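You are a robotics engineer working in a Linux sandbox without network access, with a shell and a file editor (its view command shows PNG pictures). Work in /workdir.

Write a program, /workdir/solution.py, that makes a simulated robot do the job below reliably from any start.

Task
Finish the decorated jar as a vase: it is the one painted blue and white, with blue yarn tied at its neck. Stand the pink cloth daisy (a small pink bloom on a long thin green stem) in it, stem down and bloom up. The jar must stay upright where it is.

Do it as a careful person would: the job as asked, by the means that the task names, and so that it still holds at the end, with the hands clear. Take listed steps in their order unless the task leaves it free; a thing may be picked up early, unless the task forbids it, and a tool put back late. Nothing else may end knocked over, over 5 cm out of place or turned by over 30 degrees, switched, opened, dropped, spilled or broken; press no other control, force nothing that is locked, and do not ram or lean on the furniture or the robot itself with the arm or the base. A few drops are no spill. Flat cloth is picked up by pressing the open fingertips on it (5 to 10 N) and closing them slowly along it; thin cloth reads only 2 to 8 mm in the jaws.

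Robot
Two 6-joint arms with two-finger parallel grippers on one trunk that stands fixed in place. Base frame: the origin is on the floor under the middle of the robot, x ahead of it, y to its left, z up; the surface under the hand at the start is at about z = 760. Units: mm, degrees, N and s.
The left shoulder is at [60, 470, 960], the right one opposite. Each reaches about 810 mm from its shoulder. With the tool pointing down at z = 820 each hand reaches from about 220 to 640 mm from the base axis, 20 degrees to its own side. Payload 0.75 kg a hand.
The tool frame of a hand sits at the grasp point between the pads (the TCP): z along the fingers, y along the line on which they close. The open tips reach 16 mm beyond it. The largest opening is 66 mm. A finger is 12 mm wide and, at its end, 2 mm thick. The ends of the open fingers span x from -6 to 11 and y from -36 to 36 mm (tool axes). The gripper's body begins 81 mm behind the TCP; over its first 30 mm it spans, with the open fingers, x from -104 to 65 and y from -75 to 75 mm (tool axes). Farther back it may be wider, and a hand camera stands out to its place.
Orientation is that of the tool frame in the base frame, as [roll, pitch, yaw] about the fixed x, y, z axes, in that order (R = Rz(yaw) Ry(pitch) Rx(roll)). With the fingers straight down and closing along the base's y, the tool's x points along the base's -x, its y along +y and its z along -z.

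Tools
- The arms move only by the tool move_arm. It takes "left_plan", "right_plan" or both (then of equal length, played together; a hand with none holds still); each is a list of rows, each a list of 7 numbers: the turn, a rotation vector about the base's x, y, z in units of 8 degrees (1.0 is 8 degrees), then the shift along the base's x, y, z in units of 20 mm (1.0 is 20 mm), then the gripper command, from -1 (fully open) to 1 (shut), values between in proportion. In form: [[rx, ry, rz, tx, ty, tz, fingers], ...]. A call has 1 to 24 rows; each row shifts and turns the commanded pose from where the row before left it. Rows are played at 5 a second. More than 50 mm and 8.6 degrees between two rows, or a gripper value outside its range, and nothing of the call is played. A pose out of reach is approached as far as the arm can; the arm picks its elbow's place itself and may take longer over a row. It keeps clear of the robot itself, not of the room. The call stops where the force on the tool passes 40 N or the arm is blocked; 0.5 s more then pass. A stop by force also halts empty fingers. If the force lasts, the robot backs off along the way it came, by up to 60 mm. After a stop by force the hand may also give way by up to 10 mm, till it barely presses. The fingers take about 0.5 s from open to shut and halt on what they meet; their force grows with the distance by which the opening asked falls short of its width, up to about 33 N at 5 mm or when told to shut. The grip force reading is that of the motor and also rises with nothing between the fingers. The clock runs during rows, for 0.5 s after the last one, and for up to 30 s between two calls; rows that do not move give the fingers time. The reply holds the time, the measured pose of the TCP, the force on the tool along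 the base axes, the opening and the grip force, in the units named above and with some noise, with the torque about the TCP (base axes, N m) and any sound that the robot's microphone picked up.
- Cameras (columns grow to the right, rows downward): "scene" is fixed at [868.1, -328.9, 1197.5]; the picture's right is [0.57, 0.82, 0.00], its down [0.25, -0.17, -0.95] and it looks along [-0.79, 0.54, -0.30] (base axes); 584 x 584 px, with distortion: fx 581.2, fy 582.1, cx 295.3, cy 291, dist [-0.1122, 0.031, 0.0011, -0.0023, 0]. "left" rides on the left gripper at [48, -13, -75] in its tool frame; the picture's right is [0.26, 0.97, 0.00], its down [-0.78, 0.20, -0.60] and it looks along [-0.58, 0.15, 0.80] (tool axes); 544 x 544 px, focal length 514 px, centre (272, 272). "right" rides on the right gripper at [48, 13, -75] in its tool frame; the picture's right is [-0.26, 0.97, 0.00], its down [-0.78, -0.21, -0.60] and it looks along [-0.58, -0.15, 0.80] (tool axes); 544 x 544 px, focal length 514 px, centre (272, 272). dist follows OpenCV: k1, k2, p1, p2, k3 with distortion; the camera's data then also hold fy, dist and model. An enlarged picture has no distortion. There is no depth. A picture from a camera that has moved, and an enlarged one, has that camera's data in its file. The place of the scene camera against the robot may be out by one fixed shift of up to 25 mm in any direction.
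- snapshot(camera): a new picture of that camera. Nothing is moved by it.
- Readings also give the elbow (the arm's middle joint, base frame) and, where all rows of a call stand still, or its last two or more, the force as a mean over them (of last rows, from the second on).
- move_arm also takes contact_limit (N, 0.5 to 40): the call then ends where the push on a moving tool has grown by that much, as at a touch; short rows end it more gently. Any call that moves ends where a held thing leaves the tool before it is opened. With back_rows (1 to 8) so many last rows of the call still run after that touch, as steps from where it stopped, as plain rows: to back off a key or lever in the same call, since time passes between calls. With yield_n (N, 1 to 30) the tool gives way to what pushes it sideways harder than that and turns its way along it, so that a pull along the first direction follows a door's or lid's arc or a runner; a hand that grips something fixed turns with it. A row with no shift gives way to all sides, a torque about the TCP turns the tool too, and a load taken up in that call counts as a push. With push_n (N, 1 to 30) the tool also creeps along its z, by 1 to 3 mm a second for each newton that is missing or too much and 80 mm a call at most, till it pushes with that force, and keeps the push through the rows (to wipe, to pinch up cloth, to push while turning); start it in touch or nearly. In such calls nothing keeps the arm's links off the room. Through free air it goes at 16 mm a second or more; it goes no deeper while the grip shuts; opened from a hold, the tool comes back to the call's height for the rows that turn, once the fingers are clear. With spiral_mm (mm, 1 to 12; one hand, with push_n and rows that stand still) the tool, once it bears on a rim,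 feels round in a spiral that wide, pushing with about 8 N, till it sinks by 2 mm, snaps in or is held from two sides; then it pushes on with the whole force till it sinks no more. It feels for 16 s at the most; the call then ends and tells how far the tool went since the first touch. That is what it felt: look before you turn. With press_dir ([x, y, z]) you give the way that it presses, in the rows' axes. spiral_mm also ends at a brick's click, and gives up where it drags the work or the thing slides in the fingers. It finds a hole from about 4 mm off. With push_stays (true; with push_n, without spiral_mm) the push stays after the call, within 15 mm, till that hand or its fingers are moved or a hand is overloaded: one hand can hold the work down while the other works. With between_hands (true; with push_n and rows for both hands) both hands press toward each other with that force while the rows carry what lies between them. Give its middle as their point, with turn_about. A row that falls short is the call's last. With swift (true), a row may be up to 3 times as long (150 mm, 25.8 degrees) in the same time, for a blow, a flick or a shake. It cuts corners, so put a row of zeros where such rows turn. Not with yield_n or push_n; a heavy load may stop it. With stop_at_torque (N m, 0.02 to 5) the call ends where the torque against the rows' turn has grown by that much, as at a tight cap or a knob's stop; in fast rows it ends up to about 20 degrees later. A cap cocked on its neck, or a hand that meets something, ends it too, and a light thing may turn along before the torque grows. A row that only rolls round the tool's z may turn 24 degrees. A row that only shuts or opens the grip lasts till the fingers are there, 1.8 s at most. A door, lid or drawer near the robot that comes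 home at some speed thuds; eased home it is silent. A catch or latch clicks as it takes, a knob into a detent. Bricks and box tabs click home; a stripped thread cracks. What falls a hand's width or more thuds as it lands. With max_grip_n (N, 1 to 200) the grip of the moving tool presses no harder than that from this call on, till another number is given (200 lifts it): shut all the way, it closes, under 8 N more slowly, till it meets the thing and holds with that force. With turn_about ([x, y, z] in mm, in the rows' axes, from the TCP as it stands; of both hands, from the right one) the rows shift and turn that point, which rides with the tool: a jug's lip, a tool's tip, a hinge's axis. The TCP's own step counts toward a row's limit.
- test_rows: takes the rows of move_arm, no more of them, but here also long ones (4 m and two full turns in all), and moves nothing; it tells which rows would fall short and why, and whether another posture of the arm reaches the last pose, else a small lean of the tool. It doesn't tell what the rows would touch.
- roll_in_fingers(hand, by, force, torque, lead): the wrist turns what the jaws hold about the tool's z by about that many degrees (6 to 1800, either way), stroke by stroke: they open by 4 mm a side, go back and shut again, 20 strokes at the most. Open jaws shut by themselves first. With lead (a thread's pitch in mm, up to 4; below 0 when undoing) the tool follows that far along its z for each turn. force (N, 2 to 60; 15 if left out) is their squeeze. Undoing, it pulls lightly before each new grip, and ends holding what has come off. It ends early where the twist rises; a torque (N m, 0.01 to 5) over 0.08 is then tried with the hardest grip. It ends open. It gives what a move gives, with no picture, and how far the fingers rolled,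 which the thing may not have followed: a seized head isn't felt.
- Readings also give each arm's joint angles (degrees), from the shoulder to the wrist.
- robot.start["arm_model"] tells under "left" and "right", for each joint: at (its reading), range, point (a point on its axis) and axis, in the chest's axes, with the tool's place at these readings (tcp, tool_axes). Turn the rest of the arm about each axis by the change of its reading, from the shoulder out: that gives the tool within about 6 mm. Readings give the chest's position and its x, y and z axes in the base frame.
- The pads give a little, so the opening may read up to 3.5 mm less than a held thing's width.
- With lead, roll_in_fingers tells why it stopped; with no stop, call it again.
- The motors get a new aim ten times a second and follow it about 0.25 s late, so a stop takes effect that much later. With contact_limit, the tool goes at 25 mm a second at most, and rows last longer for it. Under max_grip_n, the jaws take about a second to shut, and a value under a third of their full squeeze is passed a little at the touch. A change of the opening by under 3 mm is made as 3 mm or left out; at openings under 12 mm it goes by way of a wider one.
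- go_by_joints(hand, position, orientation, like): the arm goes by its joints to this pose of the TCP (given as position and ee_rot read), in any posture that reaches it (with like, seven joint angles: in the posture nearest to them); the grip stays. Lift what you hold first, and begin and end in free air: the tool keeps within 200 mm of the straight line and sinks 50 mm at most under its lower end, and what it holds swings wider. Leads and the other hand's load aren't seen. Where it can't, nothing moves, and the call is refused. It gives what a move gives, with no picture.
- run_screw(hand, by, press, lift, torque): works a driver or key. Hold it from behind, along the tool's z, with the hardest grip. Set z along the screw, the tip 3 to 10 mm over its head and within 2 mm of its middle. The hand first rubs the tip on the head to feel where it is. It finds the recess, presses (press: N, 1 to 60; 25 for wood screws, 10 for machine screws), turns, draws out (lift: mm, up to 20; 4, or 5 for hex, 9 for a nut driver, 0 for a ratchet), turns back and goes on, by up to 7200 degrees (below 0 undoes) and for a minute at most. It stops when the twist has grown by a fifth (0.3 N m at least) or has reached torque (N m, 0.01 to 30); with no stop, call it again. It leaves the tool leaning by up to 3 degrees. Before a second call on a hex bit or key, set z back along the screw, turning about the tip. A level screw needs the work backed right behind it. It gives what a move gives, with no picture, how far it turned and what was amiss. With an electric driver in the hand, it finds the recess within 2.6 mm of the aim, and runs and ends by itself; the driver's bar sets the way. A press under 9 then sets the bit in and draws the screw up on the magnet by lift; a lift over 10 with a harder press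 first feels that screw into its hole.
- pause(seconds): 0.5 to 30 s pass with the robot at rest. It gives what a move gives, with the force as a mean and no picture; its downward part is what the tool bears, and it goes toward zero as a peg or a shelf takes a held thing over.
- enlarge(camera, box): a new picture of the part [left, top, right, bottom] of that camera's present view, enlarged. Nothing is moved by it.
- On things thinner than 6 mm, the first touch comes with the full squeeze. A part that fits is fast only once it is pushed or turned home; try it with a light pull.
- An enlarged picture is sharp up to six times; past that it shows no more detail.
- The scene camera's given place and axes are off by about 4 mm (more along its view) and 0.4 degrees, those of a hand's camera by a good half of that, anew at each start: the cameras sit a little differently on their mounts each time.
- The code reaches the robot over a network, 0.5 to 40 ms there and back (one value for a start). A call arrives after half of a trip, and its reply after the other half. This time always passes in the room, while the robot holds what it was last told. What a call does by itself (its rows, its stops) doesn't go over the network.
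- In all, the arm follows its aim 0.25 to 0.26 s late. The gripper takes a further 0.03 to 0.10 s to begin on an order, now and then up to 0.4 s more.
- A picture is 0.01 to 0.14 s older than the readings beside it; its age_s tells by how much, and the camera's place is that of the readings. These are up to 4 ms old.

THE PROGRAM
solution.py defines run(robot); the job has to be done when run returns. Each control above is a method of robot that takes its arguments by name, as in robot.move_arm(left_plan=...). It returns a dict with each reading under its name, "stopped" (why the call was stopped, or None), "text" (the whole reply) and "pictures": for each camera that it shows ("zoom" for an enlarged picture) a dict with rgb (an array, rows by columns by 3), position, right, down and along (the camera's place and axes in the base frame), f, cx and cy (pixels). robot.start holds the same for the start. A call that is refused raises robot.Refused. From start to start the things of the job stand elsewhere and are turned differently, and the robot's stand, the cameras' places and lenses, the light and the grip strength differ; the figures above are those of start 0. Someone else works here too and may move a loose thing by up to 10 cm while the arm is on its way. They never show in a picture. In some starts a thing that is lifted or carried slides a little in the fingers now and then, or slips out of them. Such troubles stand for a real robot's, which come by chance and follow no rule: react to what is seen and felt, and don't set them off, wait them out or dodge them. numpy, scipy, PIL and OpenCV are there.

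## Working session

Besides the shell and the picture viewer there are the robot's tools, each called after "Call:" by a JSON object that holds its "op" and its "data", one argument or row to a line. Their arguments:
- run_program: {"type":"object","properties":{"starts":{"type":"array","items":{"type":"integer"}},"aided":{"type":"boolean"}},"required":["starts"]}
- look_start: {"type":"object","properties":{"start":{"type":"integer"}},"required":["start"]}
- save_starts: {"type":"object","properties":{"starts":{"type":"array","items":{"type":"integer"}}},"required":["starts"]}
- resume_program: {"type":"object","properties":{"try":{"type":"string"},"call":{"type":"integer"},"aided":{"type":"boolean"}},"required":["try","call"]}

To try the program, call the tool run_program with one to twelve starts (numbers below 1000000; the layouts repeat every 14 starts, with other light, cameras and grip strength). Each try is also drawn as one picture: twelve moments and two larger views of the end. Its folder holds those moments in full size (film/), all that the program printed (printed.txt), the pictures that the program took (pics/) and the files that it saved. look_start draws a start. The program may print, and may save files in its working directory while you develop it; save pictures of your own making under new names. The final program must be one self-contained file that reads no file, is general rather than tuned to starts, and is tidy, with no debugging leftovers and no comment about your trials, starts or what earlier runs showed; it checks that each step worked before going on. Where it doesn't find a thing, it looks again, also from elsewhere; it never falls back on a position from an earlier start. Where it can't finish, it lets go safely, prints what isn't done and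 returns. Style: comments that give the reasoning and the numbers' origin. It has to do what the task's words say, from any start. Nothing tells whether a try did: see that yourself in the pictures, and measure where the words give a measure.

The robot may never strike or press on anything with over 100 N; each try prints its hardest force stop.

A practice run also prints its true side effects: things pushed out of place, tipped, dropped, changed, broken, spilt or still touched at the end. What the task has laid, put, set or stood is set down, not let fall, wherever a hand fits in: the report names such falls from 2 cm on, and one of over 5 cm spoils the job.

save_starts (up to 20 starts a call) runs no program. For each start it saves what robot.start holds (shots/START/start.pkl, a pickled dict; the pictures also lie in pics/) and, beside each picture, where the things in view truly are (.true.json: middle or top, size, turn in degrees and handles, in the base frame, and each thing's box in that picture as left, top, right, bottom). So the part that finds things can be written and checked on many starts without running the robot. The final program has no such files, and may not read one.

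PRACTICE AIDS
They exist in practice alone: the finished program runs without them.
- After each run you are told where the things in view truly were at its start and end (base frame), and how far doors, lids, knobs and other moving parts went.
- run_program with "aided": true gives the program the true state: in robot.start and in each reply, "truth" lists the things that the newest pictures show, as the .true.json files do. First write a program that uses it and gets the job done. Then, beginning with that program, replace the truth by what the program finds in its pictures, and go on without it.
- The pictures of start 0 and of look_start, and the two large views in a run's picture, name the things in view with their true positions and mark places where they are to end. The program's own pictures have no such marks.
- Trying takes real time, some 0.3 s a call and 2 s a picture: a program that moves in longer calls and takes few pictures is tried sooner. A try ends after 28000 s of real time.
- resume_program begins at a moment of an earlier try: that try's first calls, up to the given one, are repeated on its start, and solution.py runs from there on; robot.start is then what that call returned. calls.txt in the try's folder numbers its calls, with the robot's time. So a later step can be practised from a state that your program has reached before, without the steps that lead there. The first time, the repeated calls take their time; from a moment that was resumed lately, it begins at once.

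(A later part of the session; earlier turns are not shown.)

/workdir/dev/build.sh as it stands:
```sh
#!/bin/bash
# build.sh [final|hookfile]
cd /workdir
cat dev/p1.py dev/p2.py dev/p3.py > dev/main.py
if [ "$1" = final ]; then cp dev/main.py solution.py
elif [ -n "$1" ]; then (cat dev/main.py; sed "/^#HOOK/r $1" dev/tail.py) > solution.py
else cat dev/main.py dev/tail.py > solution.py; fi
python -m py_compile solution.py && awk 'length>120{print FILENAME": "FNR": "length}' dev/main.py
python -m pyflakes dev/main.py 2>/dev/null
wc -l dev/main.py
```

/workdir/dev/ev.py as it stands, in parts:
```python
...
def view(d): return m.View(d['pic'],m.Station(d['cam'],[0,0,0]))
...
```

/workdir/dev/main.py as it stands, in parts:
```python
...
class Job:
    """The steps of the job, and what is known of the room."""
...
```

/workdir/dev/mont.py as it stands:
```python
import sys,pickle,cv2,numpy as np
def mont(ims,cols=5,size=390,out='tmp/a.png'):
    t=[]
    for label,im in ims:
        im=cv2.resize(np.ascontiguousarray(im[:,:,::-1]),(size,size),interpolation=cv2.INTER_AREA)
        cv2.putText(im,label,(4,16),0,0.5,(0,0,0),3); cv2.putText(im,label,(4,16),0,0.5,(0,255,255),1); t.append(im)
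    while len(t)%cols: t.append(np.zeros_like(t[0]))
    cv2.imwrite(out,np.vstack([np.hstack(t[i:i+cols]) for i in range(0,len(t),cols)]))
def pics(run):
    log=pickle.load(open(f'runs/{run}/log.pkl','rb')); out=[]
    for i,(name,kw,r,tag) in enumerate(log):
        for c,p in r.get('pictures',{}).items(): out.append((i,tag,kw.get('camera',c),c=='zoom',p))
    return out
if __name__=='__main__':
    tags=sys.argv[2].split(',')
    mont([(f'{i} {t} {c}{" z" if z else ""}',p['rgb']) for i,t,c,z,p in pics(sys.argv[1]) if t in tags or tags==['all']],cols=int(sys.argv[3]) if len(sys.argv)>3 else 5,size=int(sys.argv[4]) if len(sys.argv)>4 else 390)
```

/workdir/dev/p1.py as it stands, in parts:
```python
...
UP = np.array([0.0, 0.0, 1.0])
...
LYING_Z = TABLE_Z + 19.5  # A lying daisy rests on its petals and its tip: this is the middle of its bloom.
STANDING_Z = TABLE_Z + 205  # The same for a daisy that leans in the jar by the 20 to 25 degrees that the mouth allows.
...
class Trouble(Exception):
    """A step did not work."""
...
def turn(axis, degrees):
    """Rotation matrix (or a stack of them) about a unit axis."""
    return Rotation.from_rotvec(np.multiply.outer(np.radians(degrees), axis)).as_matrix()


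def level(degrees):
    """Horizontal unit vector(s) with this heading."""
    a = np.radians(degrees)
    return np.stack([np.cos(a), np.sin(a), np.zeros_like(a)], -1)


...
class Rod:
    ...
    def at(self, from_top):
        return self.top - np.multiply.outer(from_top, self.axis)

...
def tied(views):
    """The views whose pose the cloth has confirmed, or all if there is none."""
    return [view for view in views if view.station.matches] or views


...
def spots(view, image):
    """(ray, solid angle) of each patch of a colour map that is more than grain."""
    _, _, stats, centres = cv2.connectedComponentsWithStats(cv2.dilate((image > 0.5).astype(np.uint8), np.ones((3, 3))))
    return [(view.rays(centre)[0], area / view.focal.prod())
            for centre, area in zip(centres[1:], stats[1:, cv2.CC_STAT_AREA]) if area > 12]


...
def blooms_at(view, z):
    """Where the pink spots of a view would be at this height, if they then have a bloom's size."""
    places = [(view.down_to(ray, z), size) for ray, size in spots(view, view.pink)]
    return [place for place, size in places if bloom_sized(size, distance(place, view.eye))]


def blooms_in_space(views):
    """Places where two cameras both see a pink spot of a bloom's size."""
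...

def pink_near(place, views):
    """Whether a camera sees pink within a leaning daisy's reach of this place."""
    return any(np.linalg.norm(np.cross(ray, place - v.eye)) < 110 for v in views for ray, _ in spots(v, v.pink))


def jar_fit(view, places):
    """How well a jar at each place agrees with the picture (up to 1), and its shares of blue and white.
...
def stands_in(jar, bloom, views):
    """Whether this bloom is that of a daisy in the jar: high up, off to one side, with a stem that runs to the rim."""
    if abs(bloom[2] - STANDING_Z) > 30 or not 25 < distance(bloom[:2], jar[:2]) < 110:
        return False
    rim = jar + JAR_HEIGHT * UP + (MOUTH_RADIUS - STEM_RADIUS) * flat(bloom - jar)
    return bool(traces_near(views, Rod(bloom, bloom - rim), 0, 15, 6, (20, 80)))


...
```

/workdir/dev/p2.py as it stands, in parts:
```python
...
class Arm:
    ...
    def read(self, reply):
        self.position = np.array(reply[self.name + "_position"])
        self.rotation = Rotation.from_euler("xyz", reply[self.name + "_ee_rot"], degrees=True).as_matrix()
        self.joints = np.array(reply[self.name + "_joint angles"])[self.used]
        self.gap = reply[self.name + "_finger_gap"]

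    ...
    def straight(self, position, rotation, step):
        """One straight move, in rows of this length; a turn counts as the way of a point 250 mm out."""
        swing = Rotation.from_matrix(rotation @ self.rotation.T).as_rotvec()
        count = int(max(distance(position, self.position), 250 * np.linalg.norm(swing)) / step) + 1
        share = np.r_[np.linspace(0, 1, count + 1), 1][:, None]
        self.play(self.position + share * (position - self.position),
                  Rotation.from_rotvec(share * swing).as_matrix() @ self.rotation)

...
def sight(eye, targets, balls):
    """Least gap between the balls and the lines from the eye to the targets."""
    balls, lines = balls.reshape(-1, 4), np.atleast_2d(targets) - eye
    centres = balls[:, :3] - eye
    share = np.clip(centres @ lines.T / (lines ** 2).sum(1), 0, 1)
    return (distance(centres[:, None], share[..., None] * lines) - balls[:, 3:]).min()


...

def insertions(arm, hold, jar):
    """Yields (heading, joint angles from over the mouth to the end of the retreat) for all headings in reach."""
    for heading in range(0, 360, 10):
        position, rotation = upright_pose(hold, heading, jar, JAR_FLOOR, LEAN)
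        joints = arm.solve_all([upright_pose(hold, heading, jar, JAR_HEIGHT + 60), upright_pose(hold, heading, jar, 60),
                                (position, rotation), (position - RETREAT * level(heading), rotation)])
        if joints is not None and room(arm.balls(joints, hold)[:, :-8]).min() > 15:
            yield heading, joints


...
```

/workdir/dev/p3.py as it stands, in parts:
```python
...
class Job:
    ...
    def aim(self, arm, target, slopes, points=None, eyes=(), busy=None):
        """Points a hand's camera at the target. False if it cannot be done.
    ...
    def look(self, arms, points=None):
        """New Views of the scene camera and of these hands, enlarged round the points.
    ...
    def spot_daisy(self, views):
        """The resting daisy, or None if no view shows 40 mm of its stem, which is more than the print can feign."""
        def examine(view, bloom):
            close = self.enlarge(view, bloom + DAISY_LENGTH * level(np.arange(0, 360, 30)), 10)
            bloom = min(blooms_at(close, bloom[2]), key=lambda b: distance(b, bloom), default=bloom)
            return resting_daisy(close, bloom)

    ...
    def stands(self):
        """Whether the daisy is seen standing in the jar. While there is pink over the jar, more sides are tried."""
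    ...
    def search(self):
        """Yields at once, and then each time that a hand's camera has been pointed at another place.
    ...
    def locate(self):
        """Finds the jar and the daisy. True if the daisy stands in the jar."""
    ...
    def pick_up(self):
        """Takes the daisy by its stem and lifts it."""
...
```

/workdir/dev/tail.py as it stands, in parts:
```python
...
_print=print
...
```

```bash
cd /workdir && sed -n 1,330p dev/p3.py
```

```text
def ways_to_lay(arm, hold, choices, jar):
    """Yields (resting Rod, tool pose, joint angles over it) for each of the choices that the arm can lay down."""
    for daisy in choices:
        if distance(daisy.at(np.linspace(0, DAISY_LENGTH, 8)), jar).min() < 110:  # Leaves a hand's room by the jar.
            continue
        rotation = align(hold.axis, daisy.axis)
        rotation = turn(daisy.axis, angle_about(daisy.axis, rotation[:, 2], -UP)) @ rotation
        position = daisy.tip + 3 * UP - rotation @ hold.tip
        joints = arm.solve_all([(position + HOVER * UP, rotation), (position, rotation)])
        if joints is not None and room(arm.balls(joints, hold)[:, :-8], jar).min() > 8:
            if route(arm, arm.joints, joints[0], jar) is not None:
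                yield daisy, (position, rotation), joints[0]


# ---------------------------------------------------------------- the job

class Job:
    """The steps of the job, and what is known of the room."""

    def __init__(self, robot):
        self.robot = robot
        self.arms = [Arm(robot, name) for name in ("left", "right")]
        self.hand = self.arms[0]  # The arm that handles the daisy; the free one only looks.
        picture = robot.start["pictures"]["scene"]
        self.scene = View(picture, Station("scene", picture["position"]))
        self.survey = Survey()
        self.survey.add(self.scene)
        self.cloth = Cloth()
        self.jar, self.jar_seen = None, False  # Where it was seen last, and whether that was in the newest look.
        self.daisy = self.last_place = None  # The resting daisy, and where to begin a search for it.
        self.grasp = self.pinched = None  # The newest Grasp, and the daisy in the tool's true axes as it was taken.
        self.picks, self.pinches = [], []  # Each Pick begun, with its daisy's top, and where the fingers have closed.
        self.headings = []  # Those on which the present hold has been brought over the jar.
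        self.way_out = []  # Tool poses that lead from where the hand is into free air.

    def other(self, arm):
        return self.arms[arm is self.arms[0]]

    @property
    def free(self):
        return self.other(self.hand)

    def in_reach(self, places):
        """Within an arm's 810 mm, give or take the error of a first look."""
        return np.min([distance(places[..., :2], arm.shoulder[:2]) for arm in self.arms], 0) < 830

    # ------------------------------------------------------------ moving

    def go(self, arm, joints):
        """Swings an arm to these joint angles; the other one makes way if it has to."""
        other = self.other(arm)
        for _ in range(2):
            path = route(arm, arm.joints, joints, self.jar, other.balls())
            if path is not None and room(arm.balls(joints), None, other.balls()).min() > 10:
                return arm.follow(path)
            self.park(other)
        raise Trouble(f"there is no clear way for the {arm.name} arm")

    def park(self, arm):
        """Takes a hand out of the way: fingers down, high up, ahead of its own shoulder."""
        joints = arm.solve(arm.shoulder + [300, 0, 140], turn(level(90), 180))
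        path = route(arm, arm.joints, joints, self.jar, self.other(arm).balls())
        if path is not None:
            arm.follow(path)

    def back_out(self):
        while self.way_out:
            self.hand.straight(*self.way_out.pop(0), step=12)

    def aim(self, arm, target, slopes, points=None, eyes=(), busy=None):
        """Points a hand's camera at the target. False if it cannot be done.

        It should see the points past the other arm, from another side than the eyes do, and it has to stay clear
        of the joint angles that the other arm will be busy in.
        """
        other = self.other(arm)
        points = target if points is None else points
        busy = other.balls(busy)
        obstacles = other.balls()[0]
        if self.jar is not None:  # The daisy may be standing in it.
            obstacles = np.r_[obstacles, [[*self.jar[:2], STANDING_Z, 90]]]
        keep_out = np.r_[obstacles, busy.reshape(-1, 4)]
        options = []
        for cost, eye, joints in viewpoints(arm, target, slopes):
            balls = arm.balls(joints)
            # The hand keeps higher than anything that stands on a craft table.
            if room(balls, self.jar, keep_out).min() > 40 and balls[0, 12:, 2].min() > TABLE_Z + 230:
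                cost += 3 * max(15 - sight(eye, points, busy[0]), 0)
                cost += 2 * max(15 - sight(self.scene.eye, points, balls), 0)
                cost += sum(60 * (flat(e - target) @ flat(eye - target)) ** 4 for e in eyes)
                options.append((cost, joints))
        for _, joints in sorted(options, key=lambda o: o[0])[:8]:
            path = route(arm, arm.joints, joints, self.jar, obstacles)
            if path is not None:
                arm.follow(path)
                return True
        return False

    def watch_jar(self, busy, eyes):
        """Points the free hand's camera at the air over the jar, so flatly that it sees a hanging stem's length."""
        return self.aim(self.free, np.r_[self.jar[:2], STANDING_Z], (28, 18), over_mouth(self.jar), eyes, busy)

    # ------------------------------------------------------------ looking

    def take(self, name, box=None):
        """A new View of a camera's picture, or of a part of it."""
        arm = next((a for a in self.arms if a.name == name), None)
        if arm and arm.moved:  # Till the cloth tells better, the hand's error is taken to be as before.
            arm.station, arm.moved = Station(name, arm.position, arm.station.error), False
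        station = arm.station if arm else self.scene.station
        if box is None:
            view = View(self.robot.snapshot(camera=name)["pictures"][name], station)
        else:
            view = View(self.robot.enlarge(camera=name, box=box)["pictures"]["zoom"], station)
        # All else hangs on the scene camera, so it gets more ties than a hand.
        if station.matches < (60 if arm else 250):
            self.survey.add(view)
        return view

    def enlarge(self, view, points, margin=45):
        """A sharper View round the points, or the same one if that would gain nothing."""
        pixels = view.project(points)
        if not view.inside(np.r_[pixels, [pixels.mean(0)]]).any():
            return view
        pad = margin * view.scale(points.mean(0))
        low, high = np.maximum(pixels.min(0) - pad, 0), np.minimum(pixels.max(0) + pad, view.size)
        half = max((high - low).max(), view.size[0] / 6) / 2  # Past six times there is no more detail.
        if half > 0.4 * view.size[0]:
            return view
        middle = np.clip((low + high) / 2, half, view.size - half)
        return self.take(view.station.name, [int(v) for v in np.r_[middle - half, middle + half]])

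    def look(self, arms, points=None):
        """New Views of the scene camera and of these hands, enlarged round the points.

        The jar is found anew each time, since someone may move it.
        """
        reply = self.robot.pause(seconds=0.5)  # Pictures are older than their readings; at rest that does no harm.
        for arm in self.arms:
            arm.read(reply)
        wide = [self.take(name) for name in ["scene"] + [arm.name for arm in arms]]
        close = wide if points is None else [self.enlarge(view, points) for view in wide]
        views = tied(list(dict.fromkeys(wide + close)))
        for view in views:
            self.cloth.add(view)
        jar = find_jar(views, self.in_reach)
        self.jar_seen = jar is not None
        if self.jar_seen:
            self.jar = jar
        return close

    def spot_daisy(self, views):
        """The resting daisy, or None if no view shows 40 mm of its stem, which is more than the print can feign."""
        def examine(view, bloom):
            close = self.enlarge(view, bloom + DAISY_LENGTH * level(np.arange(0, 360, 30)), 10)
            bloom = min(blooms_at(close, bloom[2]), key=lambda b: distance(b, bloom), default=bloom)
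            return resting_daisy(close, bloom)

        # A bloom may hang over the table's edge or be propped up. Two cameras have to agree on that, stem and all.
        for bloom in filter(self.in_reach, blooms_in_space(tied(views))):
            if abs(bloom[2] - LYING_Z) > 10 and TABLE_Z - 20 < bloom[2] < STANDING_Z - 30:
                best, second = sorted((examine(view, bloom) for view in tied(views)), key=lambda f: -f.seen)[:2]
                if best.seen > 40 and second.seen > 20 and angle_between(best.rod.axis, second.rod.axis) < 20:
                    return best.rod
        found = [examine(view, bloom) for view in views for bloom in filter(self.in_reach, blooms_at(view, LYING_Z))]
        best = max(found, key=lambda f: f.seen, default=None)
        return best.rod if best and best.seen > 40 else None

    def stands(self):
        """Whether the daisy is seen standing in the jar. While there is pink over the jar, more sides are tried."""
        middle = np.r_[self.jar[:2], STANDING_Z]
        points = np.r_[middle + 70 * level(np.arange(0, 360, 90)), [self.jar + 90 * UP]]
        views = []
        for last in (False, False, True):
            views = [v for v in views if v.station.name != "scene"] + tied(self.look([self.free], points))
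            if any(stands_in(self.jar, bloom, views) for bloom in blooms_in_space(views)):
                return True
            eyes = [view.eye for view in views]
            if last or not pink_near(middle, views) or not self.aim(self.free, middle, (30, 20), points, eyes):
                break
        return False

    def search(self):
        """Yields at once, and then each time that a hand's camera has been pointed at another place.

        The places last known come first, then the rest of the cloth within reach, nearest first.
        """
        yield
        known = [p for p in (self.last_place, self.jar) if p is not None]
        first = (known + [self.hand.position])[0]
        rest = sorted(filter(self.in_reach, self.cloth.places()), key=lambda p: distance(p, first))
        seen = []
        for place in known + rest:
            # From 420 mm a hand's camera takes in 220 mm to each side.
            if len(seen) < 12 and all(distance(place, p) > 170 for p in seen):
                seen.append(place)
                # Shut fingers hide the middle of the picture, so an open hand is preferred.
                arms = sorted(self.arms, key=lambda a: distance(a.shoulder, place) + 400 * (a.grip == SHUT))
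                if any(self.aim(arm, place, (60, 45, 30)) for arm in arms):
                    yield

    def locate(self):
        """Finds the jar and the daisy. True if the daisy stands in the jar."""
        daisy = None
        for _ in self.search():
            views = self.look(self.arms)
            daisy = self.spot_daisy(views) or daisy
            if self.jar is None:
                continue
            # Once it has been handled it may stand in the jar, and to a single camera look like one that lies behind.
            lies = daisy and (not self.grasp or any(distance(b, daisy.top) < 25 for b in blooms_in_space(tied(views))))
            if not lies and self.stands():
                return True
            if daisy:
                self.daisy, self.last_place = daisy, daisy.at(60)
                return False
        raise Trouble("the jar was not found" if self.jar is None else "the daisy was not found")

    # ------------------------------------------------------------ picking up and laying down

    def follow_daisy(self, first):
        """Finds the resting daisy again from close by. Returns the hand's own View.

        That one has to show the stem: what error is left in its pose is the fingers' too, and cancels. The first
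        look allows for the error of a far view and needs the bloom as well; later the hand may hide that.
        """
        views = self.look(self.arms if first else [self.hand], self.daisy.ends())
        own = next(v for v in views if v.station is self.hand.station)
        pivot, slide, span = self.grasp.from_top, 35 if first else 15, (18, DAISY_LENGTH - 8)
        slack = np.array([25, 25, 3, 25, 25, 0.7])  # The tip is on the table, and the bloom nearly as high as thought.
        traces = traces_near([own], self.daisy, pivot, 20, slide, span)
        if traces:
            others = [v for v in tied(views) if v is not own]
            traces += traces_near(others, fuse(self.daisy, traces, slack), pivot, 8, 12, span)[:1]
            rod = fuse(self.daisy, traces, slack)
            fit, slid = slide_to_bloom([own] + others, rod, 2 * slide)
            if fit > 0.2 or not first:
                self.daisy = slid if fit > 0.2 else rod
                return own
        raise Trouble("the daisy is no longer where it was seen")

    def pick_up(self):
        """Takes the daisy by its stem and lifts it."""
        if not any(reaches_jar(arm, self.jar) for arm in self.arms):
            raise Trouble("the jar is out of reach")
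        failed = [pick for pick, top in self.picks if distance(top, self.daisy.top) < 20]
        plan = plan_pick(self.arms, self.daisy, self.jar, self.scene.eye, failed)
        if plan is None:
            raise Trouble("no hand can take the daisy where it lies")
        self.picks.append((plan, self.daisy.top))
        self.hand, self.grasp, self.headings = plan.arm, plan.grasp, []
        hand, self.free.grip = self.hand, OPEN
        # The free hand takes its post first, so that the daisy spends no more time in the air than it must.
        if not (plan.carry and self.watch_jar(plan.carry.postures(), [self.scene.eye])):
            self.park(self.free)
        hand.grip = AJAR
        self.go(hand, plan.hover)
        # Down in stages, each corrected by a look; at 16 mm the fingertips are still above the stem.
        for height in (40, 16, 16):
            view = self.follow_daisy(first=height == 40)
            pose = grasp_pose(self.daisy, self.grasp, yarn_under(view, self.daisy, self.grasp))
            joints = hand.solve(*pose)
            if joints is not None and jar_gap(hand.balls(joints), self.jar).min() < 0:
                raise Trouble("the jar is in the hand's way")
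            position, rotation = hand.station.reading_for(*pose)
            self.way_out = [(position + (HOVER + 15) * UP, rotation)]
            hand.settle(*approach(position, rotation, height))
        # Where the fingers have closed before in vain, they were too high.
        deeper = 3 * min(sum(distance(p, pose[0]) < 15 for p in self.pinches), 2)
        hand.fingers(NARROW)
        hand.settle(position - deeper * UP, rotation, within=1.5)
        self.pinches.append(pose[0])
        hand.hold = self.pinched = self.daisy.held_by(*pose)
        hand.fingers(SHUT, max_grip_n=SQUEEZE)
        self.back_out()
        # A camera on the bloom's side sees the lifted bloom in line with where it lay, and is not asked.
        views = self.look([hand if self.grasp.side < 0 else self.free], self.daisy.ends())
        if slide_to_bloom(views, self.daisy, 10)[0] > 0.3 or not self.holds():
            # The fingers may have caught something else, so they open only when they are down again.
            self.put_down(position + 8 * UP, rotation)
            raise Trouble("the daisy did not come up with the fingers")

    def put_down(self, position, rotation):
        """Lowers the hand to this pose over the table, opens it and lifts it away."""
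        hand = self.hand
        self.way_out = [(position + (HOVER + 15) * UP, rotation)]
        # The last piece is not corrected, which could press on the table.
        hand.settle(position + 12 * UP, rotation, within=3)
        hand.straight(position, rotation, step=5)
        hand.hold = None
        hand.fingers(AJAR)
        self.back_out()

    def true_hold(self):
        """The daisy in the tool's true axes: it can swing about the pinch, but the pinch stays between the pads."""
        return self.pinched.turned(self.grasp.from_top, self.hand.hold.axis)

    def lay_down(self, to_take_again):
        """Lays the daisy on bare cloth near by; if asked, so that a hand can take it from there to the jar."""
        hand = self.hand
        held = hand.hold.placed(hand.position, hand.rotation)
        choices = [Rod.resting(np.r_[place[:2], LYING_Z], heading)
                   for place in filter(self.in_reach, self.cloth.places()) for heading in range(0, 360, 30)]
        choices.sort(key=lambda c: distance(c.top, [self.jar, held.top]).sum() + angle_between(c.axis, held.axis))
        ways = ways_to_lay(hand, self.true_hold(), filter(self.cloth.is_bare_round, choices), self.jar)
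        for laid, pose, hover in itertools.islice(ways, 60):
            plan = plan_pick(self.arms, laid, self.jar, self.scene.eye) if to_take_again else None
            if not to_take_again or (plan and plan.carry):
                self.go(hand, hover)
                self.look([hand])  # Tells the hand's error in this posture.
                self.check_hold()
                self.last_place = laid.at(60)
                return self.put_down(*hand.station.reading_for(*pose))
        raise Trouble("there is no place to lay the daisy down")

    def holds(self):
        """Whether the daisy is in the fingers.

        The pads give so much that a held stem may read as nothing, but empty fingers read under 0.4 mm. Next the
        hand's own camera is asked for the piece that sticks out on its side, be it stem or bloom, then the others.
        """
        hand, pivot = self.hand, self.grasp.from_top
        if hand.gap > 0.8:
            return True
        view = View(self.robot.snapshot(camera=hand.name)["pictures"][hand.name], Station(hand.name, hand.position))
        rod = self.pinched.placed(hand.position, hand.rotation)
        span = pivot - self.grasp.side * np.array([12, 36])
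        # A quarter of that piece is more than chance gives; a held bloom fills 3 % of the picture.
        if trace(view, rod, pivot, unit(rod.at(pivot) - view.eye), 25, 6, span).seen > 6:
            return True
```

```bash
cd /workdir && sed -n 331,800p dev/p3.py; cat dev/tail.py
```

```text
        if self.grasp.side > 0 and view.pink.mean() > 0.015:
            return True
        rod = hand.hold.placed(hand.position, hand.rotation)
        traces = traces_near(tied(self.look([self.free], rod.ends())), rod, pivot, 60, 32, (20, DAISY_LENGTH - 8))
        return any(slide_to_bloom([t.view], t.rod, 40)[0] > 0.2 for t in traces)

    def check_hold(self):
        if not self.holds():
            self.hand.hold, self.last_place = None, np.r_[self.hand.position[:2], TABLE_Z]
            raise Trouble("the daisy has left the fingers")

    # ------------------------------------------------------------ standing it in the jar

    def measure(self, thorough):
        """Finds the held daisy with the cameras that stand by, and brings the hand's hold up to date.

        A thorough look allows for the hand's whole error and for a swing in the fingers, and needs the stem from
        two sides and the jar as well. The others only follow the part that is still above the rim. Returns the Rod.
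        """
        self.check_hold()
        hand, pivot = self.hand, self.grasp.from_top
        guess = hand.hold.placed(hand.position, hand.rotation)
        span = pivot + 15, np.clip(guess.top[2] - TABLE_Z - JAR_HEIGHT, pivot + 45, DAISY_LENGTH - 8)
        swing, slide = (60, 32) if thorough else (15, 9)
        views, traces = [], []
        for last in (False, False, True):
            new = tied(self.look([self.free], np.r_[guess.ends(), [self.jar + 90 * UP]]))
            new = [v for v in new if all(distance(v.eye, old.eye) > 20 for old in views)]
            views += new
            traces += traces_near(new, guess, pivot, swing, slide, span)
            # At 18 degrees between two views, half a millimetre in each makes 2 mm in depth.
            if not thorough or (spread_of(traces) > 18 and self.jar_seen):
                break
            if last or not self.watch_jar(None, [t.view.eye for t in traces] + [v.eye for v in views[1:]]):
                raise Trouble("the held stem and the jar were not seen from two sides")
        rod = fuse(guess, traces)
        fit, slid = slide_to_bloom(views, rod, 40 if thorough else 20)
        rod = slid if fit > 0.15 else rod
        hand.hold = rod.held_by(hand.position, hand.rotation)
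        return rod

    def bring_over_jar(self):
        """Carries the daisy till its stem hangs plumb, 25 mm over the mouth. Returns the fingers' heading.

        Returns None if this hold will not do: it is out of reach, too low for the rim, or has failed three times.
        """
        hand, heading, failed = self.hand, None, list(self.headings)
        self.look([self.free])
        for _ in range(8):
            if len(failed) > 2 or rim_gap(self.true_hold(), self.jar) < 0:
                return None
            usable = heading in dict(insertions(hand, hand.hold, self.jar))
            pose = upright_pose(hand.hold, heading, self.jar, JAR_HEIGHT + 25) if usable else None
            if pose and distance(pose[0], hand.position) < 70:
                hand.settle(*pose, step=12)
            else:
                carry = plan_carry(hand, hand.joints, hand.hold, self.jar, self.scene.eye, failed)
                if carry is None:
                    return None
                heading = carry.heading
                self.headings = failed + [heading]
                in_the_way = room(self.free.balls(), None, hand.balls(carry.postures())).min() < 20
                if in_the_way or not self.free.faces(np.r_[self.jar[:2], STANDING_Z]):
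                    self.watch_jar(carry.postures(), [self.scene.eye])
                self.go(hand, carry.joints[0])
            rod = self.measure(thorough=True)
            # That leaves the stem some 20 mm of the mouth to each side.
            if distance(rod.tip, self.jar + (JAR_HEIGHT + 25) * UP) < 6 and angle_between(rod.axis, UP) < 4:
                return heading
        raise Trouble("the stem does not come to rest over the mouth")

    def stand_in_jar(self, heading):
        """Lowers the stem to the jar's floor, lets go and draws the hand back."""
        hand, jar = self.hand, self.jar
        self.way_out = [upright_pose(hand.hold, heading, jar, JAR_HEIGHT + 40)]
        try:
            # Looks when the tip is through the neck, and before the leaves get there.
            for height in (JAR_HEIGHT - 25, 55):
                hand.settle(*upright_pose(hand.hold, heading, jar, height), within=3)
                in_mouth = self.measure(thorough=False).at_height(TABLE_Z + JAR_HEIGHT)
                # The hand now hides part of the jar, so only a plain shift of it is believed.
                if distance(self.jar, jar) > 20 or distance(in_mouth[:2], jar[:2]) > MOUTH_RADIUS - 10:
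                    raise Trouble("the stem is not in the middle of the mouth")
            # The joints' friction is already taken up on this way down, and a correction could push the jar.
            for height, step in ((JAR_FLOOR + 14, 8), (JAR_FLOOR + 1, 4)):
                hand.straight(*upright_pose(hand.hold, heading, jar, height, LEAN), step)
        except Trouble:
            # A daisy that leaves the fingers here is in the jar, and lifting the hand could pull it out.
            if hand.hold and self.holds():
                raise
        hand.hold, self.last_place = None, self.jar
        back = hand.position - RETREAT * level(heading)
        self.way_out = [(back, hand.rotation), (back + RETREAT * UP, hand.rotation)]
        hand.fingers(OPEN)
        self.back_out()

    # ------------------------------------------------------------ the whole

    def work(self):
        """One go at whatever is left of the job. True when the daisy is seen standing in the jar."""
        self.back_out()
        for arm in self.arms:
            arm.unjam()
        if self.hand.hold:
            self.check_hold()
        elif self.locate():
            return True
        else:
            self.pick_up()
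        heading = self.bring_over_jar()
        if heading is None:
            self.lay_down(to_take_again=True)
            return False
        self.stand_in_jar(heading)
        return self.stands()

    def give_up(self):
        self.back_out()
        if self.hand.hold:
            self.lay_down(to_take_again=False)


def run(robot):
    failures = (Trouble, robot.Refused, np.linalg.LinAlgError, cv2.error)
    job, troubles = Job(robot), Counter()
    # Most troubles pass with another go; one that comes a fifth time will not.
    for _ in range(15):
        try:
            if job.work():
                print("The daisy stands in the jar.")
                return
        except failures as trouble:
            print("Trouble:", trouble)
            troubles[str(trouble)] += 1
            if troubles[str(trouble)] == 5:
                break
    try:
        job.give_up()
    except failures as trouble:
        print("Trouble:", trouble)
    print("Not done: the daisy was not seen standing in the jar.")


# ======== dev only ========
import pickle, io, time, traceback, functools
np.set_printoptions(precision=1, suppress=True, linewidth=250)
_lines = []
class Log:
    def __init__(s, robot): s.r=robot; s.start=robot.start; s.Refused=robot.Refused; s.log=[('start',{},robot.start,'start')]; s.tag=''; s.clock=0
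    def __getattr__(s, name):
        def f(**kw):
            out=getattr(s.r,name)(**kw)
            tag=[fr.name for fr in traceback.extract_stack() if fr.name in ('locate','pick_up','bring_over_jar','stand_in_jar','stands','lay_down','holds')]
            s.log.append((name,kw,out,tag[-1] if tag else '')); s.clock=out.get('clock',s.clock)
            if out.get('stopped'): say('STOPPED',out['stopped'])
            if 'sound' in out.get('text',''): say('SOUND',[l for l in out['text'].split('\n') if 'sound' in l])
            return out
        return f
_robot=None
def say(*words):
    b=io.StringIO(); print(f'[{len(_robot.log)-1} {_robot.clock:.0f}s]' if _robot else '',*words,file=b); _lines.append(b.getvalue().replace('\n',' ').replace('array','').replace('np.float32','').replace('np.float64',''))
def _wrap(owner,name,after,before=None):
    old=owner[name] if isinstance(owner,dict) else getattr(owner,name)
    @functools.wraps(old)
    def f(*a,**k):
        pre=before(*a,**k) if before else None
        out=old(*a,**k); after(out,pre,*a,**k); return out
    if isinstance(owner,dict): owner[name]=f
    else: setattr(owner,name,f)
G=globals()
_wrap(Job,'look',lambda o,p,s,*a,**k: say('look',[(v.station.name[0],v.station.matches,v.station.error) for v in o],'jar',s.jar if s.jar_seen else None))
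_wrap(Job,'aim',lambda o,p,s,arm,*a,**k: say('aim',arm.name,o,arm.joints))
_wrap(Job,'park',lambda o,p,s,arm: say('park',arm.name))
_wrap(Job,'spot_daisy',lambda o,p,s,v: say('spot',o and o.ends()))
_wrap(Job,'stands',lambda o,p,s,*a: say('stands',o))
_wrap(Job,'holds',lambda o,p,s: say('holds',o,'gap',s.hand.gap,'calls',len(_robot.log)-p),lambda s:len(_robot.log))
_wrap(Job,'follow_daisy',lambda o,p,s,**k: say('  lying moved',s.daisy.at(s.grasp.from_top)-p.at(s.grasp.from_top),'height',s.daisy.at([s.grasp.from_top,DAISY_LENGTH])[:,2]-TABLE_Z),lambda s,**k:s.daisy)
_wrap(Job,'measure',lambda o,p,s,thorough: say('  held tip',o.tip-s.jar,'moved',o.ends()-p.ends(),'tilt',round(angle_between(o.axis,UP),1),'swing',round(angle_between(s.hand.hold.axis,s.pinched.axis)),'rimgap',round(rim_gap(s.true_hold(),s.jar))),lambda s,thorough:s.hand.hold.placed(s.hand.position,s.hand.rotation))
_wrap(Job,'put_down',lambda o,p,s,*a: say('PUT DOWN'))
_wrap(Arm,'fingers',lambda o,p,s,g,**k: say('fingers',g,'gap',s.gap,'at',s.position))
_wrap(Arm,'settle',lambda o,p,s,pos,rot,*a,**k: say('    settle left',pos-s.position,'calls',len(_robot.log)-p),lambda *a,**k:len(_robot.log))
_wrap(G,'plan_pick',lambda o,p,*a: say('plan',o and (round(o.cost),o.arm.name,tuple(o.grasp),o.carry and o.carry.heading),'cpu',round(time.process_time()-p,1)),lambda *a:time.process_time())
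_wrap(G,'traces_near',lambda o,p,views,*a: say('    traces',[v.station.name[0] for v in views],[(t.view.station.name[0],round(t.seen),round(np.ptp(t.marks))) for t in o],'spread',round(spread_of(o))))
_wrap(G,'slide_to_bloom',lambda o,p,views,rod,reach: say('    bloom',round(float(o[0]),2),'slid',round((o[1].top-rod.top)@rod.axis,1)))
_wrap(G,'resting_daisy',lambda o,p,view,bloom: say('   resting',view.station.name,round(o.seen),o.rod.ends()))
_wrap(G,'yarn_under',lambda o,p,*a: o and say('    yarn under'))
_wrap(G,'stands_in',lambda o,p,jar,bloom,views: say('    stands_in',o,bloom-jar))
_print=print
def print(*a,**k):
    _print(*a,**k)
    if 'file' not in k: say('PRINT',*a)
#HOOK
_run=run
def run(robot):
    global _robot
    _robot=Log(robot); t=time.process_time()
    try: _run(_robot)
    finally:
        pickle.dump(_robot.log,open('log.pkl','wb')); open('say.txt','w').write('\n'.join(_lines)+'\n'); _print('cpu',round(time.process_time()-t))
```

```bash
cd /workdir && ls runs | tail -20; cat dev/s.sh dev/m2.py dev/replay.py; dev/s.sh 012_start58 1 70 | cut -c1-260
```

```text
010_start42
010_start43
010_start44
010_start45
011_start33
011_start34
011_start35
011_start36
011_start39
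011_start46
011_start47
011_start48
011_start49
011_start50
011_start51
011_start52
012_start53
012_start55
012_start57
012_start58
#!/bin/bash
# s.sh RUN [from] [to]
sed 's/look \[.*\] jar/look jar/' runs/$1/say.txt | cut -c1-170 | sed -n "${2:-1},${3:-200}p"
import sys; sys.path.insert(0,'/workdir/dev')
from mont import *
a,b=int(sys.argv[2]),int(sys.argv[3])
mont([(f'{i} {t} {c}{" z" if z else ""}',p['rgb']) for i,t,c,z,p in pics(sys.argv[1]) if a<=i<=b],cols=int(sys.argv[4]) if len(sys.argv)>4 else 5,size=int(sys.argv[5]) if len(sys.argv)>5 else 360)
import pickle, types, sys, numpy as np
np.set_printoptions(precision=1, suppress=True, linewidth=200)
class End(BaseException): pass
class Fake:
    class Refused(Exception): pass
    def __init__(s, log): s.log=log; s.i=0; s.start=log[0][2]
    def __getattr__(s,name):
        def f(**kw):
            s.i+=1
            if s.i>=len(s.log) or s.log[s.i][0]!=name: raise End()
            return s.log[s.i][2]
        return f
def load(path):
    m=types.ModuleType('m'); src=open(path).read().split('# ======== dev only')[0]; exec(src,m.__dict__); return m
def replay(run, patch):
    m=load(f'runs/{run}/solution.py'); r=Fake(pickle.load(open(f'runs/{run}/log.pkl','rb'))); m.print=lambda *a:None
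    patch(m,r)
    try: m.run(r)
    except End: pass
def looks(m, run):
    """Yields (index, job, views, tag) for each look in a log, with module m's vision."""
    log=pickle.load(open(f'runs/{run}/log.pkl','rb')); r=Fake(log); job=m.Job(r); views=[]; inlook=False
    for i,(name,kw,out,tag) in enumerate(log):
        if i==0: continue
        if name in('snapshot','enlarge'):
            if inlook:
                r.i=i-1; views.append(job.take(kw['camera'],kw.get('box'))); last=tag
            continue
        if views: yield i-1,job,views,last
        views=[]; inlook=name=='pause'
        for arm in job.arms:
            if name=='pause' or arm.name+'_plan' in kw: arm.read(out)
            if arm.name+'_plan' in kw: arm.moved=True
    if views: yield len(log)-1,job,views,last
[4 2s] look jar [  30.8 -929.6  760. ] 
[5 2s]     bloom 0.29 slid -0.2 
[5 2s]    resting scene -6 [[-621.5 -911.4  779.5]  [-410.8 -950.5  761.7]] 
[6 2s]     bloom 0.57 slid 0.5 
[6 2s]    resting scene 146 [[ 111.5 -739.5  779.5]  [ 315.6 -674.1  761.7]] 
[6 2s] spot [[ 111.5 -739.5  779.5]  [ 315.6 -674.1  761.7]] 
[6 2s] plan (24, 'right', (32, -1, 5, 0), 200) cpu 0.2 
[8 11s] aim left True [ 94.6  14.6  38.1  -2.6  92.1 -11. ] 
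[16 21s] look jar [  24.4 -931.1  760. ] 
[16 21s]     traces ['r'] [('r', 57, 68)] spread 0 
[16 21s]     traces ['s', 'l'] [('s', 151, 189), ('l', 102, 189)] spread 89 
[16 21s]     bloom 0.66 slid 3.1 
[16 21s]   lying moved [-3.  -1.3  0.3] height [17.1  2.3] 
[18 27s]     settle left [ 0.8 -0.1  0.7] calls 2 
[22 28s] look jar [  25.  -931.5  760. ] 
[22 28s]     traces ['r'] [('r', 39, 48)] spread 0 
[22 28s]     traces ['s'] [('s', 155, 189)] spread 0 
[22 28s]     bloom 0.68 slid 1.9 
[22 28s]   lying moved [-1.8 -0.7 -0.9] height [16.2  2.4] 
[26 32s]     settle left [0.2 0.2 0.5] calls 4 
[30 33s] look jar [  24.3 -932.7  760. ] 
[30 33s]     traces ['r'] [('r', 40, 44)] spread 0 
[30 33s]     traces ['s'] [('s', 156, 189)] spread 0 
[30 33s]     bloom 0.69 slid 1.4 
[30 33s]   lying moved [-1.  -1.4  0.1] height [16.4  2.6] 
[31 35s]     settle left [-0.9  0.1  1.1] calls 1 
[32 37s] fingers 0.4 gap 19.9 at [ 131.6 -736.7  797.9] 
[34 39s]     settle left [0.5 0.6 0. ] calls 2 
[35 41s] fingers 1.0 gap 1.3 at [ 130.2 -736.2  781.9] 
[40 44s] look jar [  24.1 -933.4  760. ] 
[40 44s]     bloom 0.0 slid 0.0 
[40 44s] holds True gap 1.1 calls 0 
[43 46s] look jar [  21.1 -933.9  760. ] 
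[46 56s] PRINT Trouble: hook 
[46 56s] holds True gap 1.3 calls 0 
[49 57s] look jar [  21.8 -934.   760. ] 
[50 60s] holds True gap 1.1 calls 0 
[55 61s] look jar [  21.8 -932.3  760. ] 
[55 61s]     traces ['s', 'l'] [('s', 154, 160), ('l', 122, 160)] spread 86 
[55 61s]     bloom 0.61 slid 4.3 
[55 61s]   held tip [ -0.5  -6.1 212.5] moved [[-7.1 -1.5  3.9]  [-4.8 -8.4  4.2]] tilt 3.7 swing 2 rimgap 36 
[59 67s]     settle left [-0.8  0.3  2.9] calls 4 
[59 67s] holds True gap 1.1 calls 0 
[64 68s] look jar [  22.  -932.1  760. ] 
[64 68s]     traces ['s', 'l'] [('s', 144, 160), ('l', 125, 160)] spread 86 
[64 68s]     bloom 0.63 slid 2.2 
[64 68s]   held tip [ -0.8  -1.3 159.3] moved [[-0.8 -0.5  2.2]  [-0.9 -2.   2.2]] tilt 0.2 swing 2 rimgap 36 
[66 72s]     settle left [0.9 1.  1.5] calls 2 
[66 72s] holds True gap 1.1 calls 0 
[71 73s] look jar [  22.  -931.5  760. ] 
[71 73s]     traces ['s', 'l'] [('s', 138, 141), ('l', 106, 141)] spread 85 
[71 73s]     bloom 0.61 slid 0.2 
[71 73s]   held tip [ -1.   -4.3 108.6] moved [[ 3.1 -0.1  0.1]  [ 0.  -2.5  0.1]] tilt 1.1 swing 3 rimgap 38 
[72 76s]     settle left [-0.8 -1.2 -0.3] calls 1 
[72 76s] holds True gap 1.1 calls 0 
[77 77s] look jar [  21.5 -934.2  760. ] 
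[77 77s]     traces ['s', 'l'] [('s', 86, 88), ('l', 53, 88)] spread 84 
[77 77s]     bloom 0.71 slid 1.3 
[77 77s]   held tip [ 1.8 -3.2 56.8] moved [[ 0.9  2.9  1.2]  [ 1.  -6.2  1.4]] tilt 2.5 swing 6 rimgap 41 
[80 83s] fingers -1.0 gap 65.9 at [  23.  -932.9  946.5] 
[87 90s] look jar [  21.5 -933.5  760. ] 
[87 90s] aim left False [ 94.7  14.9  38.1  -2.6  91.9 -11.1] 
[87 90s] stands False 
[91 92s] look jar [  21.7 -934.2  760. ] 
[92 92s]     bloom 0.18 slid 15.9 
[92 92s]    resting scene 0 [[-346.2 -927.6  910.4]  [-510.5 -935.3  771.9]] 
[93 92s]     bloom 0.45 slid 17.0 
[93 92s]    resting left 0 [[-386.1 -960.4  911.1]  [-354.2 -799.   772.7]] 
[94 92s]     bloom 0.28 slid -7.2 
[94 92s]    resting scene -5 [[-625.9 -912.6  778.9]  [-419.6 -970.5  761.1]] 
```

```bash
cd /workdir && dev/s.sh 012_start58 70 110 | cut -c1-260; python dev/m2.py 012_start58 81 91 4 450
```

```text
[94 92s]    resting scene -5 [[-625.9 -912.6  778.9]  [-419.6 -970.5  761.1]] 
[95 92s]     bloom 0.56 slid 2.9 
[95 92s]    resting scene 128 [[-343.7 -976.1  779.7]  [-134.3 -930.7  761.9]] 
[95 92s] spot [[-343.7 -976.1  779.7]  [-134.3 -930.7  761.9]] 
[100 94s] look jar [  21.6 -933.7  760. ] 
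[100 94s] aim left False [ 94.7  14.9  38.1  -2.6  91.9 -11.1] 
[100 94s] stands False 
[100 94s] plan (81, 'right', (32, -1, -15, 0), 320) cpu 0.3 
[100 94s] aim left False [ 94.7  14.9  38.1  -2.6  91.9 -11.1] 
[102 103s] park left 
[108 108s] look jar [  21.9 -935.4  760. ] 
[108 108s]     traces ['r'] [] spread 0 
[108 108s] PRINT Trouble: the daisy is no longer where it was seen 
[112 111s] look jar [  23.1 -934.7  760. ] 
[113 111s]     bloom 0.55 slid 2.8 
[113 111s]    resting scene 129 [[-345.  -978.   779.7]  [-135.7 -932.2  761.9]] 
[113 111s]     bloom 0.15 slid -19.7 
[113 111s]    resting right 0 [[-555.5 -929.8  777.9]  [-768.6 -908.2  760.1]] 
[113 111s]     bloom 0.25 slid -15.6 
[113 111s]    resting right -6 [[-640.  -918.6  778.2]  [-851.9 -950.6  760.4]] 
[113 111s] spot [[-345.  -978.   779.7]  [-135.7 -932.2  761.9]] 
[117 113s] look jar [  22.  -935.1  760. ] 
[117 113s] aim left False [-0.5 -9.8 92.8 -0.3 97.2 -0.8] 
[117 113s] stands False 
[117 113s] plan (109, 'right', (32, -1, -15, 0), 320) cpu 0.4 
[117 113s] aim left False [-0.5 -9.8 92.8 -0.3 97.2 -0.8] 
[118 115s] park left 
[124 117s] look jar [  21.  -935.8  760. ] 
[124 117s]     traces ['r'] [] spread 0 
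[124 117s] PRINT Trouble: the daisy is no longer where it was seen 
[128 119s] look jar [  22.7 -935.5  760. ] 
[129 119s]     bloom 0.56 slid 3.3 
[129 119s]    resting scene 127 [[-345.7 -979.1  779.8]  [-136.5 -932.9  762. ]] 
[129 119s]     bloom 0.12 slid -18.0 
[129 119s]    resting right 0 [[-554.8 -920.8  778. ]  [-768.4 -937.   760.2]] 
[129 119s]     bloom 0.26 slid -16.2 
[129 119s]    resting right -6 [[-639.8 -920.1  778.2]  [-853.4 -937.2  760.4]] 
[129 119s] spot [[-345.7 -979.1  779.8]  [-136.5 -932.9  762. ]] 
[133 121s] look jar [  22.  -935.7  760. ] 
[133 121s] aim left False [ -0.5 -10.7  94.4   0.2  96.7  -0.4] 
[133 121s] stands False 
```

View /workdir/tmp/a.png

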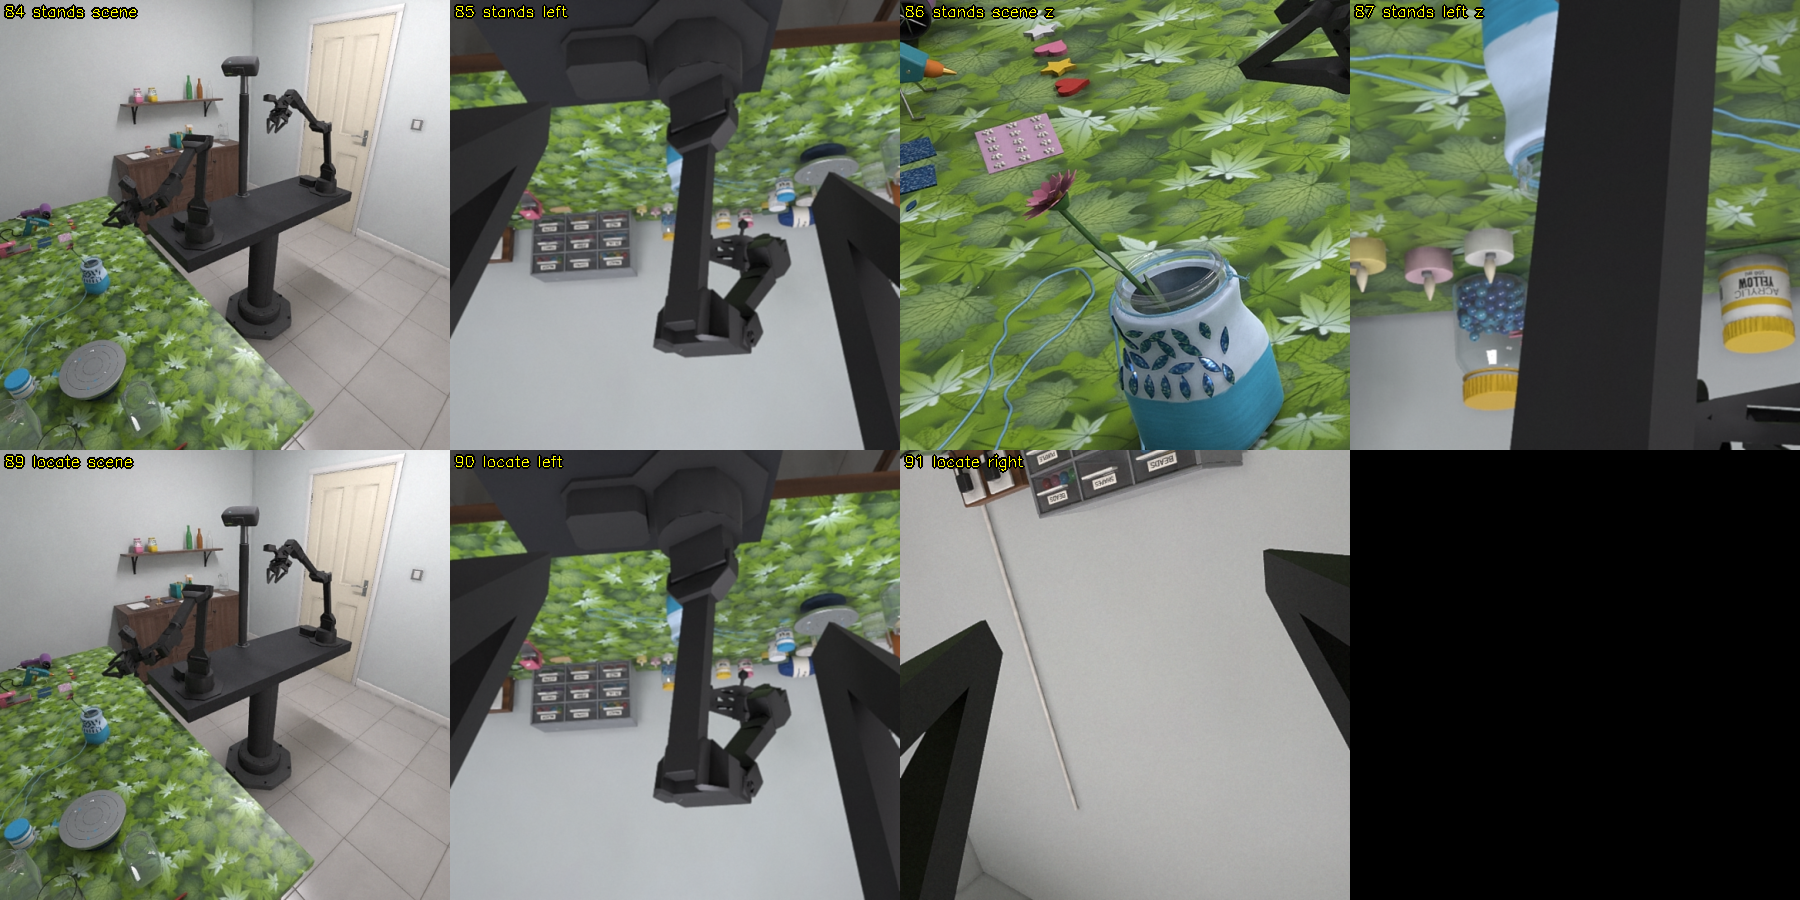

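```bash
cd /workdir && python - <<'E'
import re
def sub(path, old, new):
    s=open(path).read(); assert s.count(old)==1,(path,old,s.count(old)); open(path,'w').write(s.replace(old,new))
sub('dev/p1.py','''def pink_near(place, views):
    """Whether a camera sees pink within a leaning daisy's reach of this place."""
    return any(np.linalg.norm(np.cross(ray, place - v.eye)) < 110 for v in views for ray, _ in spots(v, v.pink))


''','')
sub('dev/p2.py','''def insertions(arm, hold, jar):''','''def bloom_zone(jar):
    """The ball that holds the bloom of a standing daisy, whichever way it leans."""
    return np.array([[*jar[:2], STANDING_Z, 90.0]])


def insertions(arm, hold, jar):''')
sub('dev/p3.py','''            obstacles = np.r_[obstacles, [[*self.jar[:2], STANDING_Z, 90]]]''','''            obstacles = np.r_[obstacles, bloom_zone(self.jar)]''')
sub('dev/p3.py','''        self.way_out = []  # Tool''','''        self.maybe_in_jar = False  # The daisy has been carried there and not been laid down since.
        self.way_out = []  # Tool''')
sub('dev/p3.py','''        found = [examine(view, bloom) for view in views for bloom in filter(self.in_reach, blooms_at(view, LYING_Z))]
''','''        # To a single camera, a daisy in the jar looks like one that lies behind it.
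        found = [examine(view, bloom) for view in views for bloom in filter(self.in_reach, blooms_at(view, LYING_Z))
                 if not self.maybe_in_jar or sight(view.eye, bloom, bloom_zone(self.jar)) > 0]
''')
s=open('dev/p3.py').read()
a=s.index('    def stands(self):'); b=s.index('    def search(self):')
s=s[:a]+'''    def stands(self):
        """Whether the daisy is seen standing in the jar. An arm may hide it, so the hands try other sides in turn."""
        middle = np.r_[self.jar[:2], STANDING_Z]
        points = np.r_[middle + 70 * level(np.arange(0, 360, 90)), [self.jar + 90 * UP]]
        views = []
        for arm in (self.free, self.hand, self.free, self.hand):
            if views and not self.aim(arm, middle, (30, 20, 45), points, [view.eye for view in views]):
                continue
            views = [v for v in views if v.station.name != "scene"] + tied(self.look([arm], points))
            if any(stands_in(self.jar, bloom, views) for bloom in blooms_in_space(views)):
                return True
        return False

'''+s[b:]
a=s.index('    def locate(self):'); b=s.index('    # ------------------------------------------------------------ picking up')
s=s[:a]+'''    def locate(self):
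        """Finds the jar and the resting daisy."""
        daisy = None
        for _ in self.search():
            daisy = self.spot_daisy(self.look(self.arms)) or daisy
            if daisy and self.jar is not None:
                self.daisy, self.last_place = daisy, daisy.at(60)
                return
        raise Trouble("the jar was not found" if self.jar is None else "the daisy was not found")

'''+s[b:]
open('dev/p3.py','w').write(s)
sub('dev/p3.py','''        elif self.locate():
            return True
        else:
            self.pick_up()''','''        elif self.maybe_in_jar and self.stands():
            return True
        else:
            self.locate()
            self.pick_up()''')
sub('dev/p3.py','''        hand.straight(position, rotation, step=5)
        hand.hold = None
''','''        hand.straight(position, rotation, step=5)
        hand.hold, self.maybe_in_jar = None, False
''')
sub('dev/p3.py','''                heading = carry.heading
''','''                heading, self.maybe_in_jar = carry.heading, True
''')
E
dev/build.sh; cat dev/h_jam.py dev/h_grasps.py
```

```text
1421 dev/main.py
# hook: after the first carry, push the arm outwards until its elbow jams
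_go=Job.go; _n=[0]
def _g(s,arm,joints):
    _go(s,arm,joints)
    if arm.hold and not _n[0]:
        _n[0]=1
        chain,_=arm.forward(arm.joints); out=unit(chain[0,4]-arm.shoulder); far=606-distance(chain[0,4],arm.shoulder)
        try:
            arm.straight(arm.position+out*(far+20),arm.rotation,12); _print('HOOK elbow',arm.joints[2])
            arm.straight(arm.position-out*25-10*UP,arm.rotation,12)
        finally: _print('HOOK elbow',arm.joints[2])
        raise Trouble('hook')
Job.go=_g
_wrap(Arm,'unjam',lambda o,p,s: p<15 and _print('unjam',p,s.joints[2]),lambda s:s.joints[2])
# hook: force odd grasps, chosen by the start's readings
_pp=plan_pick; _n=[0]
def plan_pick(arms,daisy,jar,eye,failed=()):
    global GRASPS
    _n[0]+=1
    if _n[0]>1: return _pp(arms,daisy,jar,eye,failed)
    k=int(abs(daisy.top[0])*1e6+abs(daisy.top[1])*1e5)%6
    sel=[lambda g:g.side==1 and g.from_top<50, lambda g:g.from_top==135, lambda g:g.from_top==170, lambda g:g.tilt==25 and g.from_top<50, lambda g:g.tilt==-30 and g.from_top<50, lambda g:g.roll==10 and g.side==1 and g.from_top<50][k]
    full=GRASPS; rj=reaches_jar
    able=[a for a in arms if rj(a,jar)]
    G['reaches_jar']=lambda a,j:a in able
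    GRASPS=[g for g in full if sel(g)]
    out=_pp(arms,daisy,jar,eye)
    GRASPS=full; G['reaches_jar']=rj
    _print('HOOK',k,out and out.grasp,out and bool(out.carry))
    return out or _pp(arms,daisy,jar,eye)
```

```bash
cd /workdir && cat > dev/h_stands.py <<'E'
# hook: the first stands() call is refused at every look, so that all its viewpoints and the second go are exercised
_st=Job.stands; _si=stands_in; _k=[0]
def _s(s):
    _k[0]+=1
    return _st(s)
Job.stands=_s
def stands_in(jar,bloom,views):
    o=_si(jar,bloom,views)
    if o: _print('HOOK stands_in true in call',_k[0],[v.station.name[0] for v in views])
    return o and _k[0]>1
E
dev/build.sh dev/h_stands.py
```

```text
1421 dev/main.py
```

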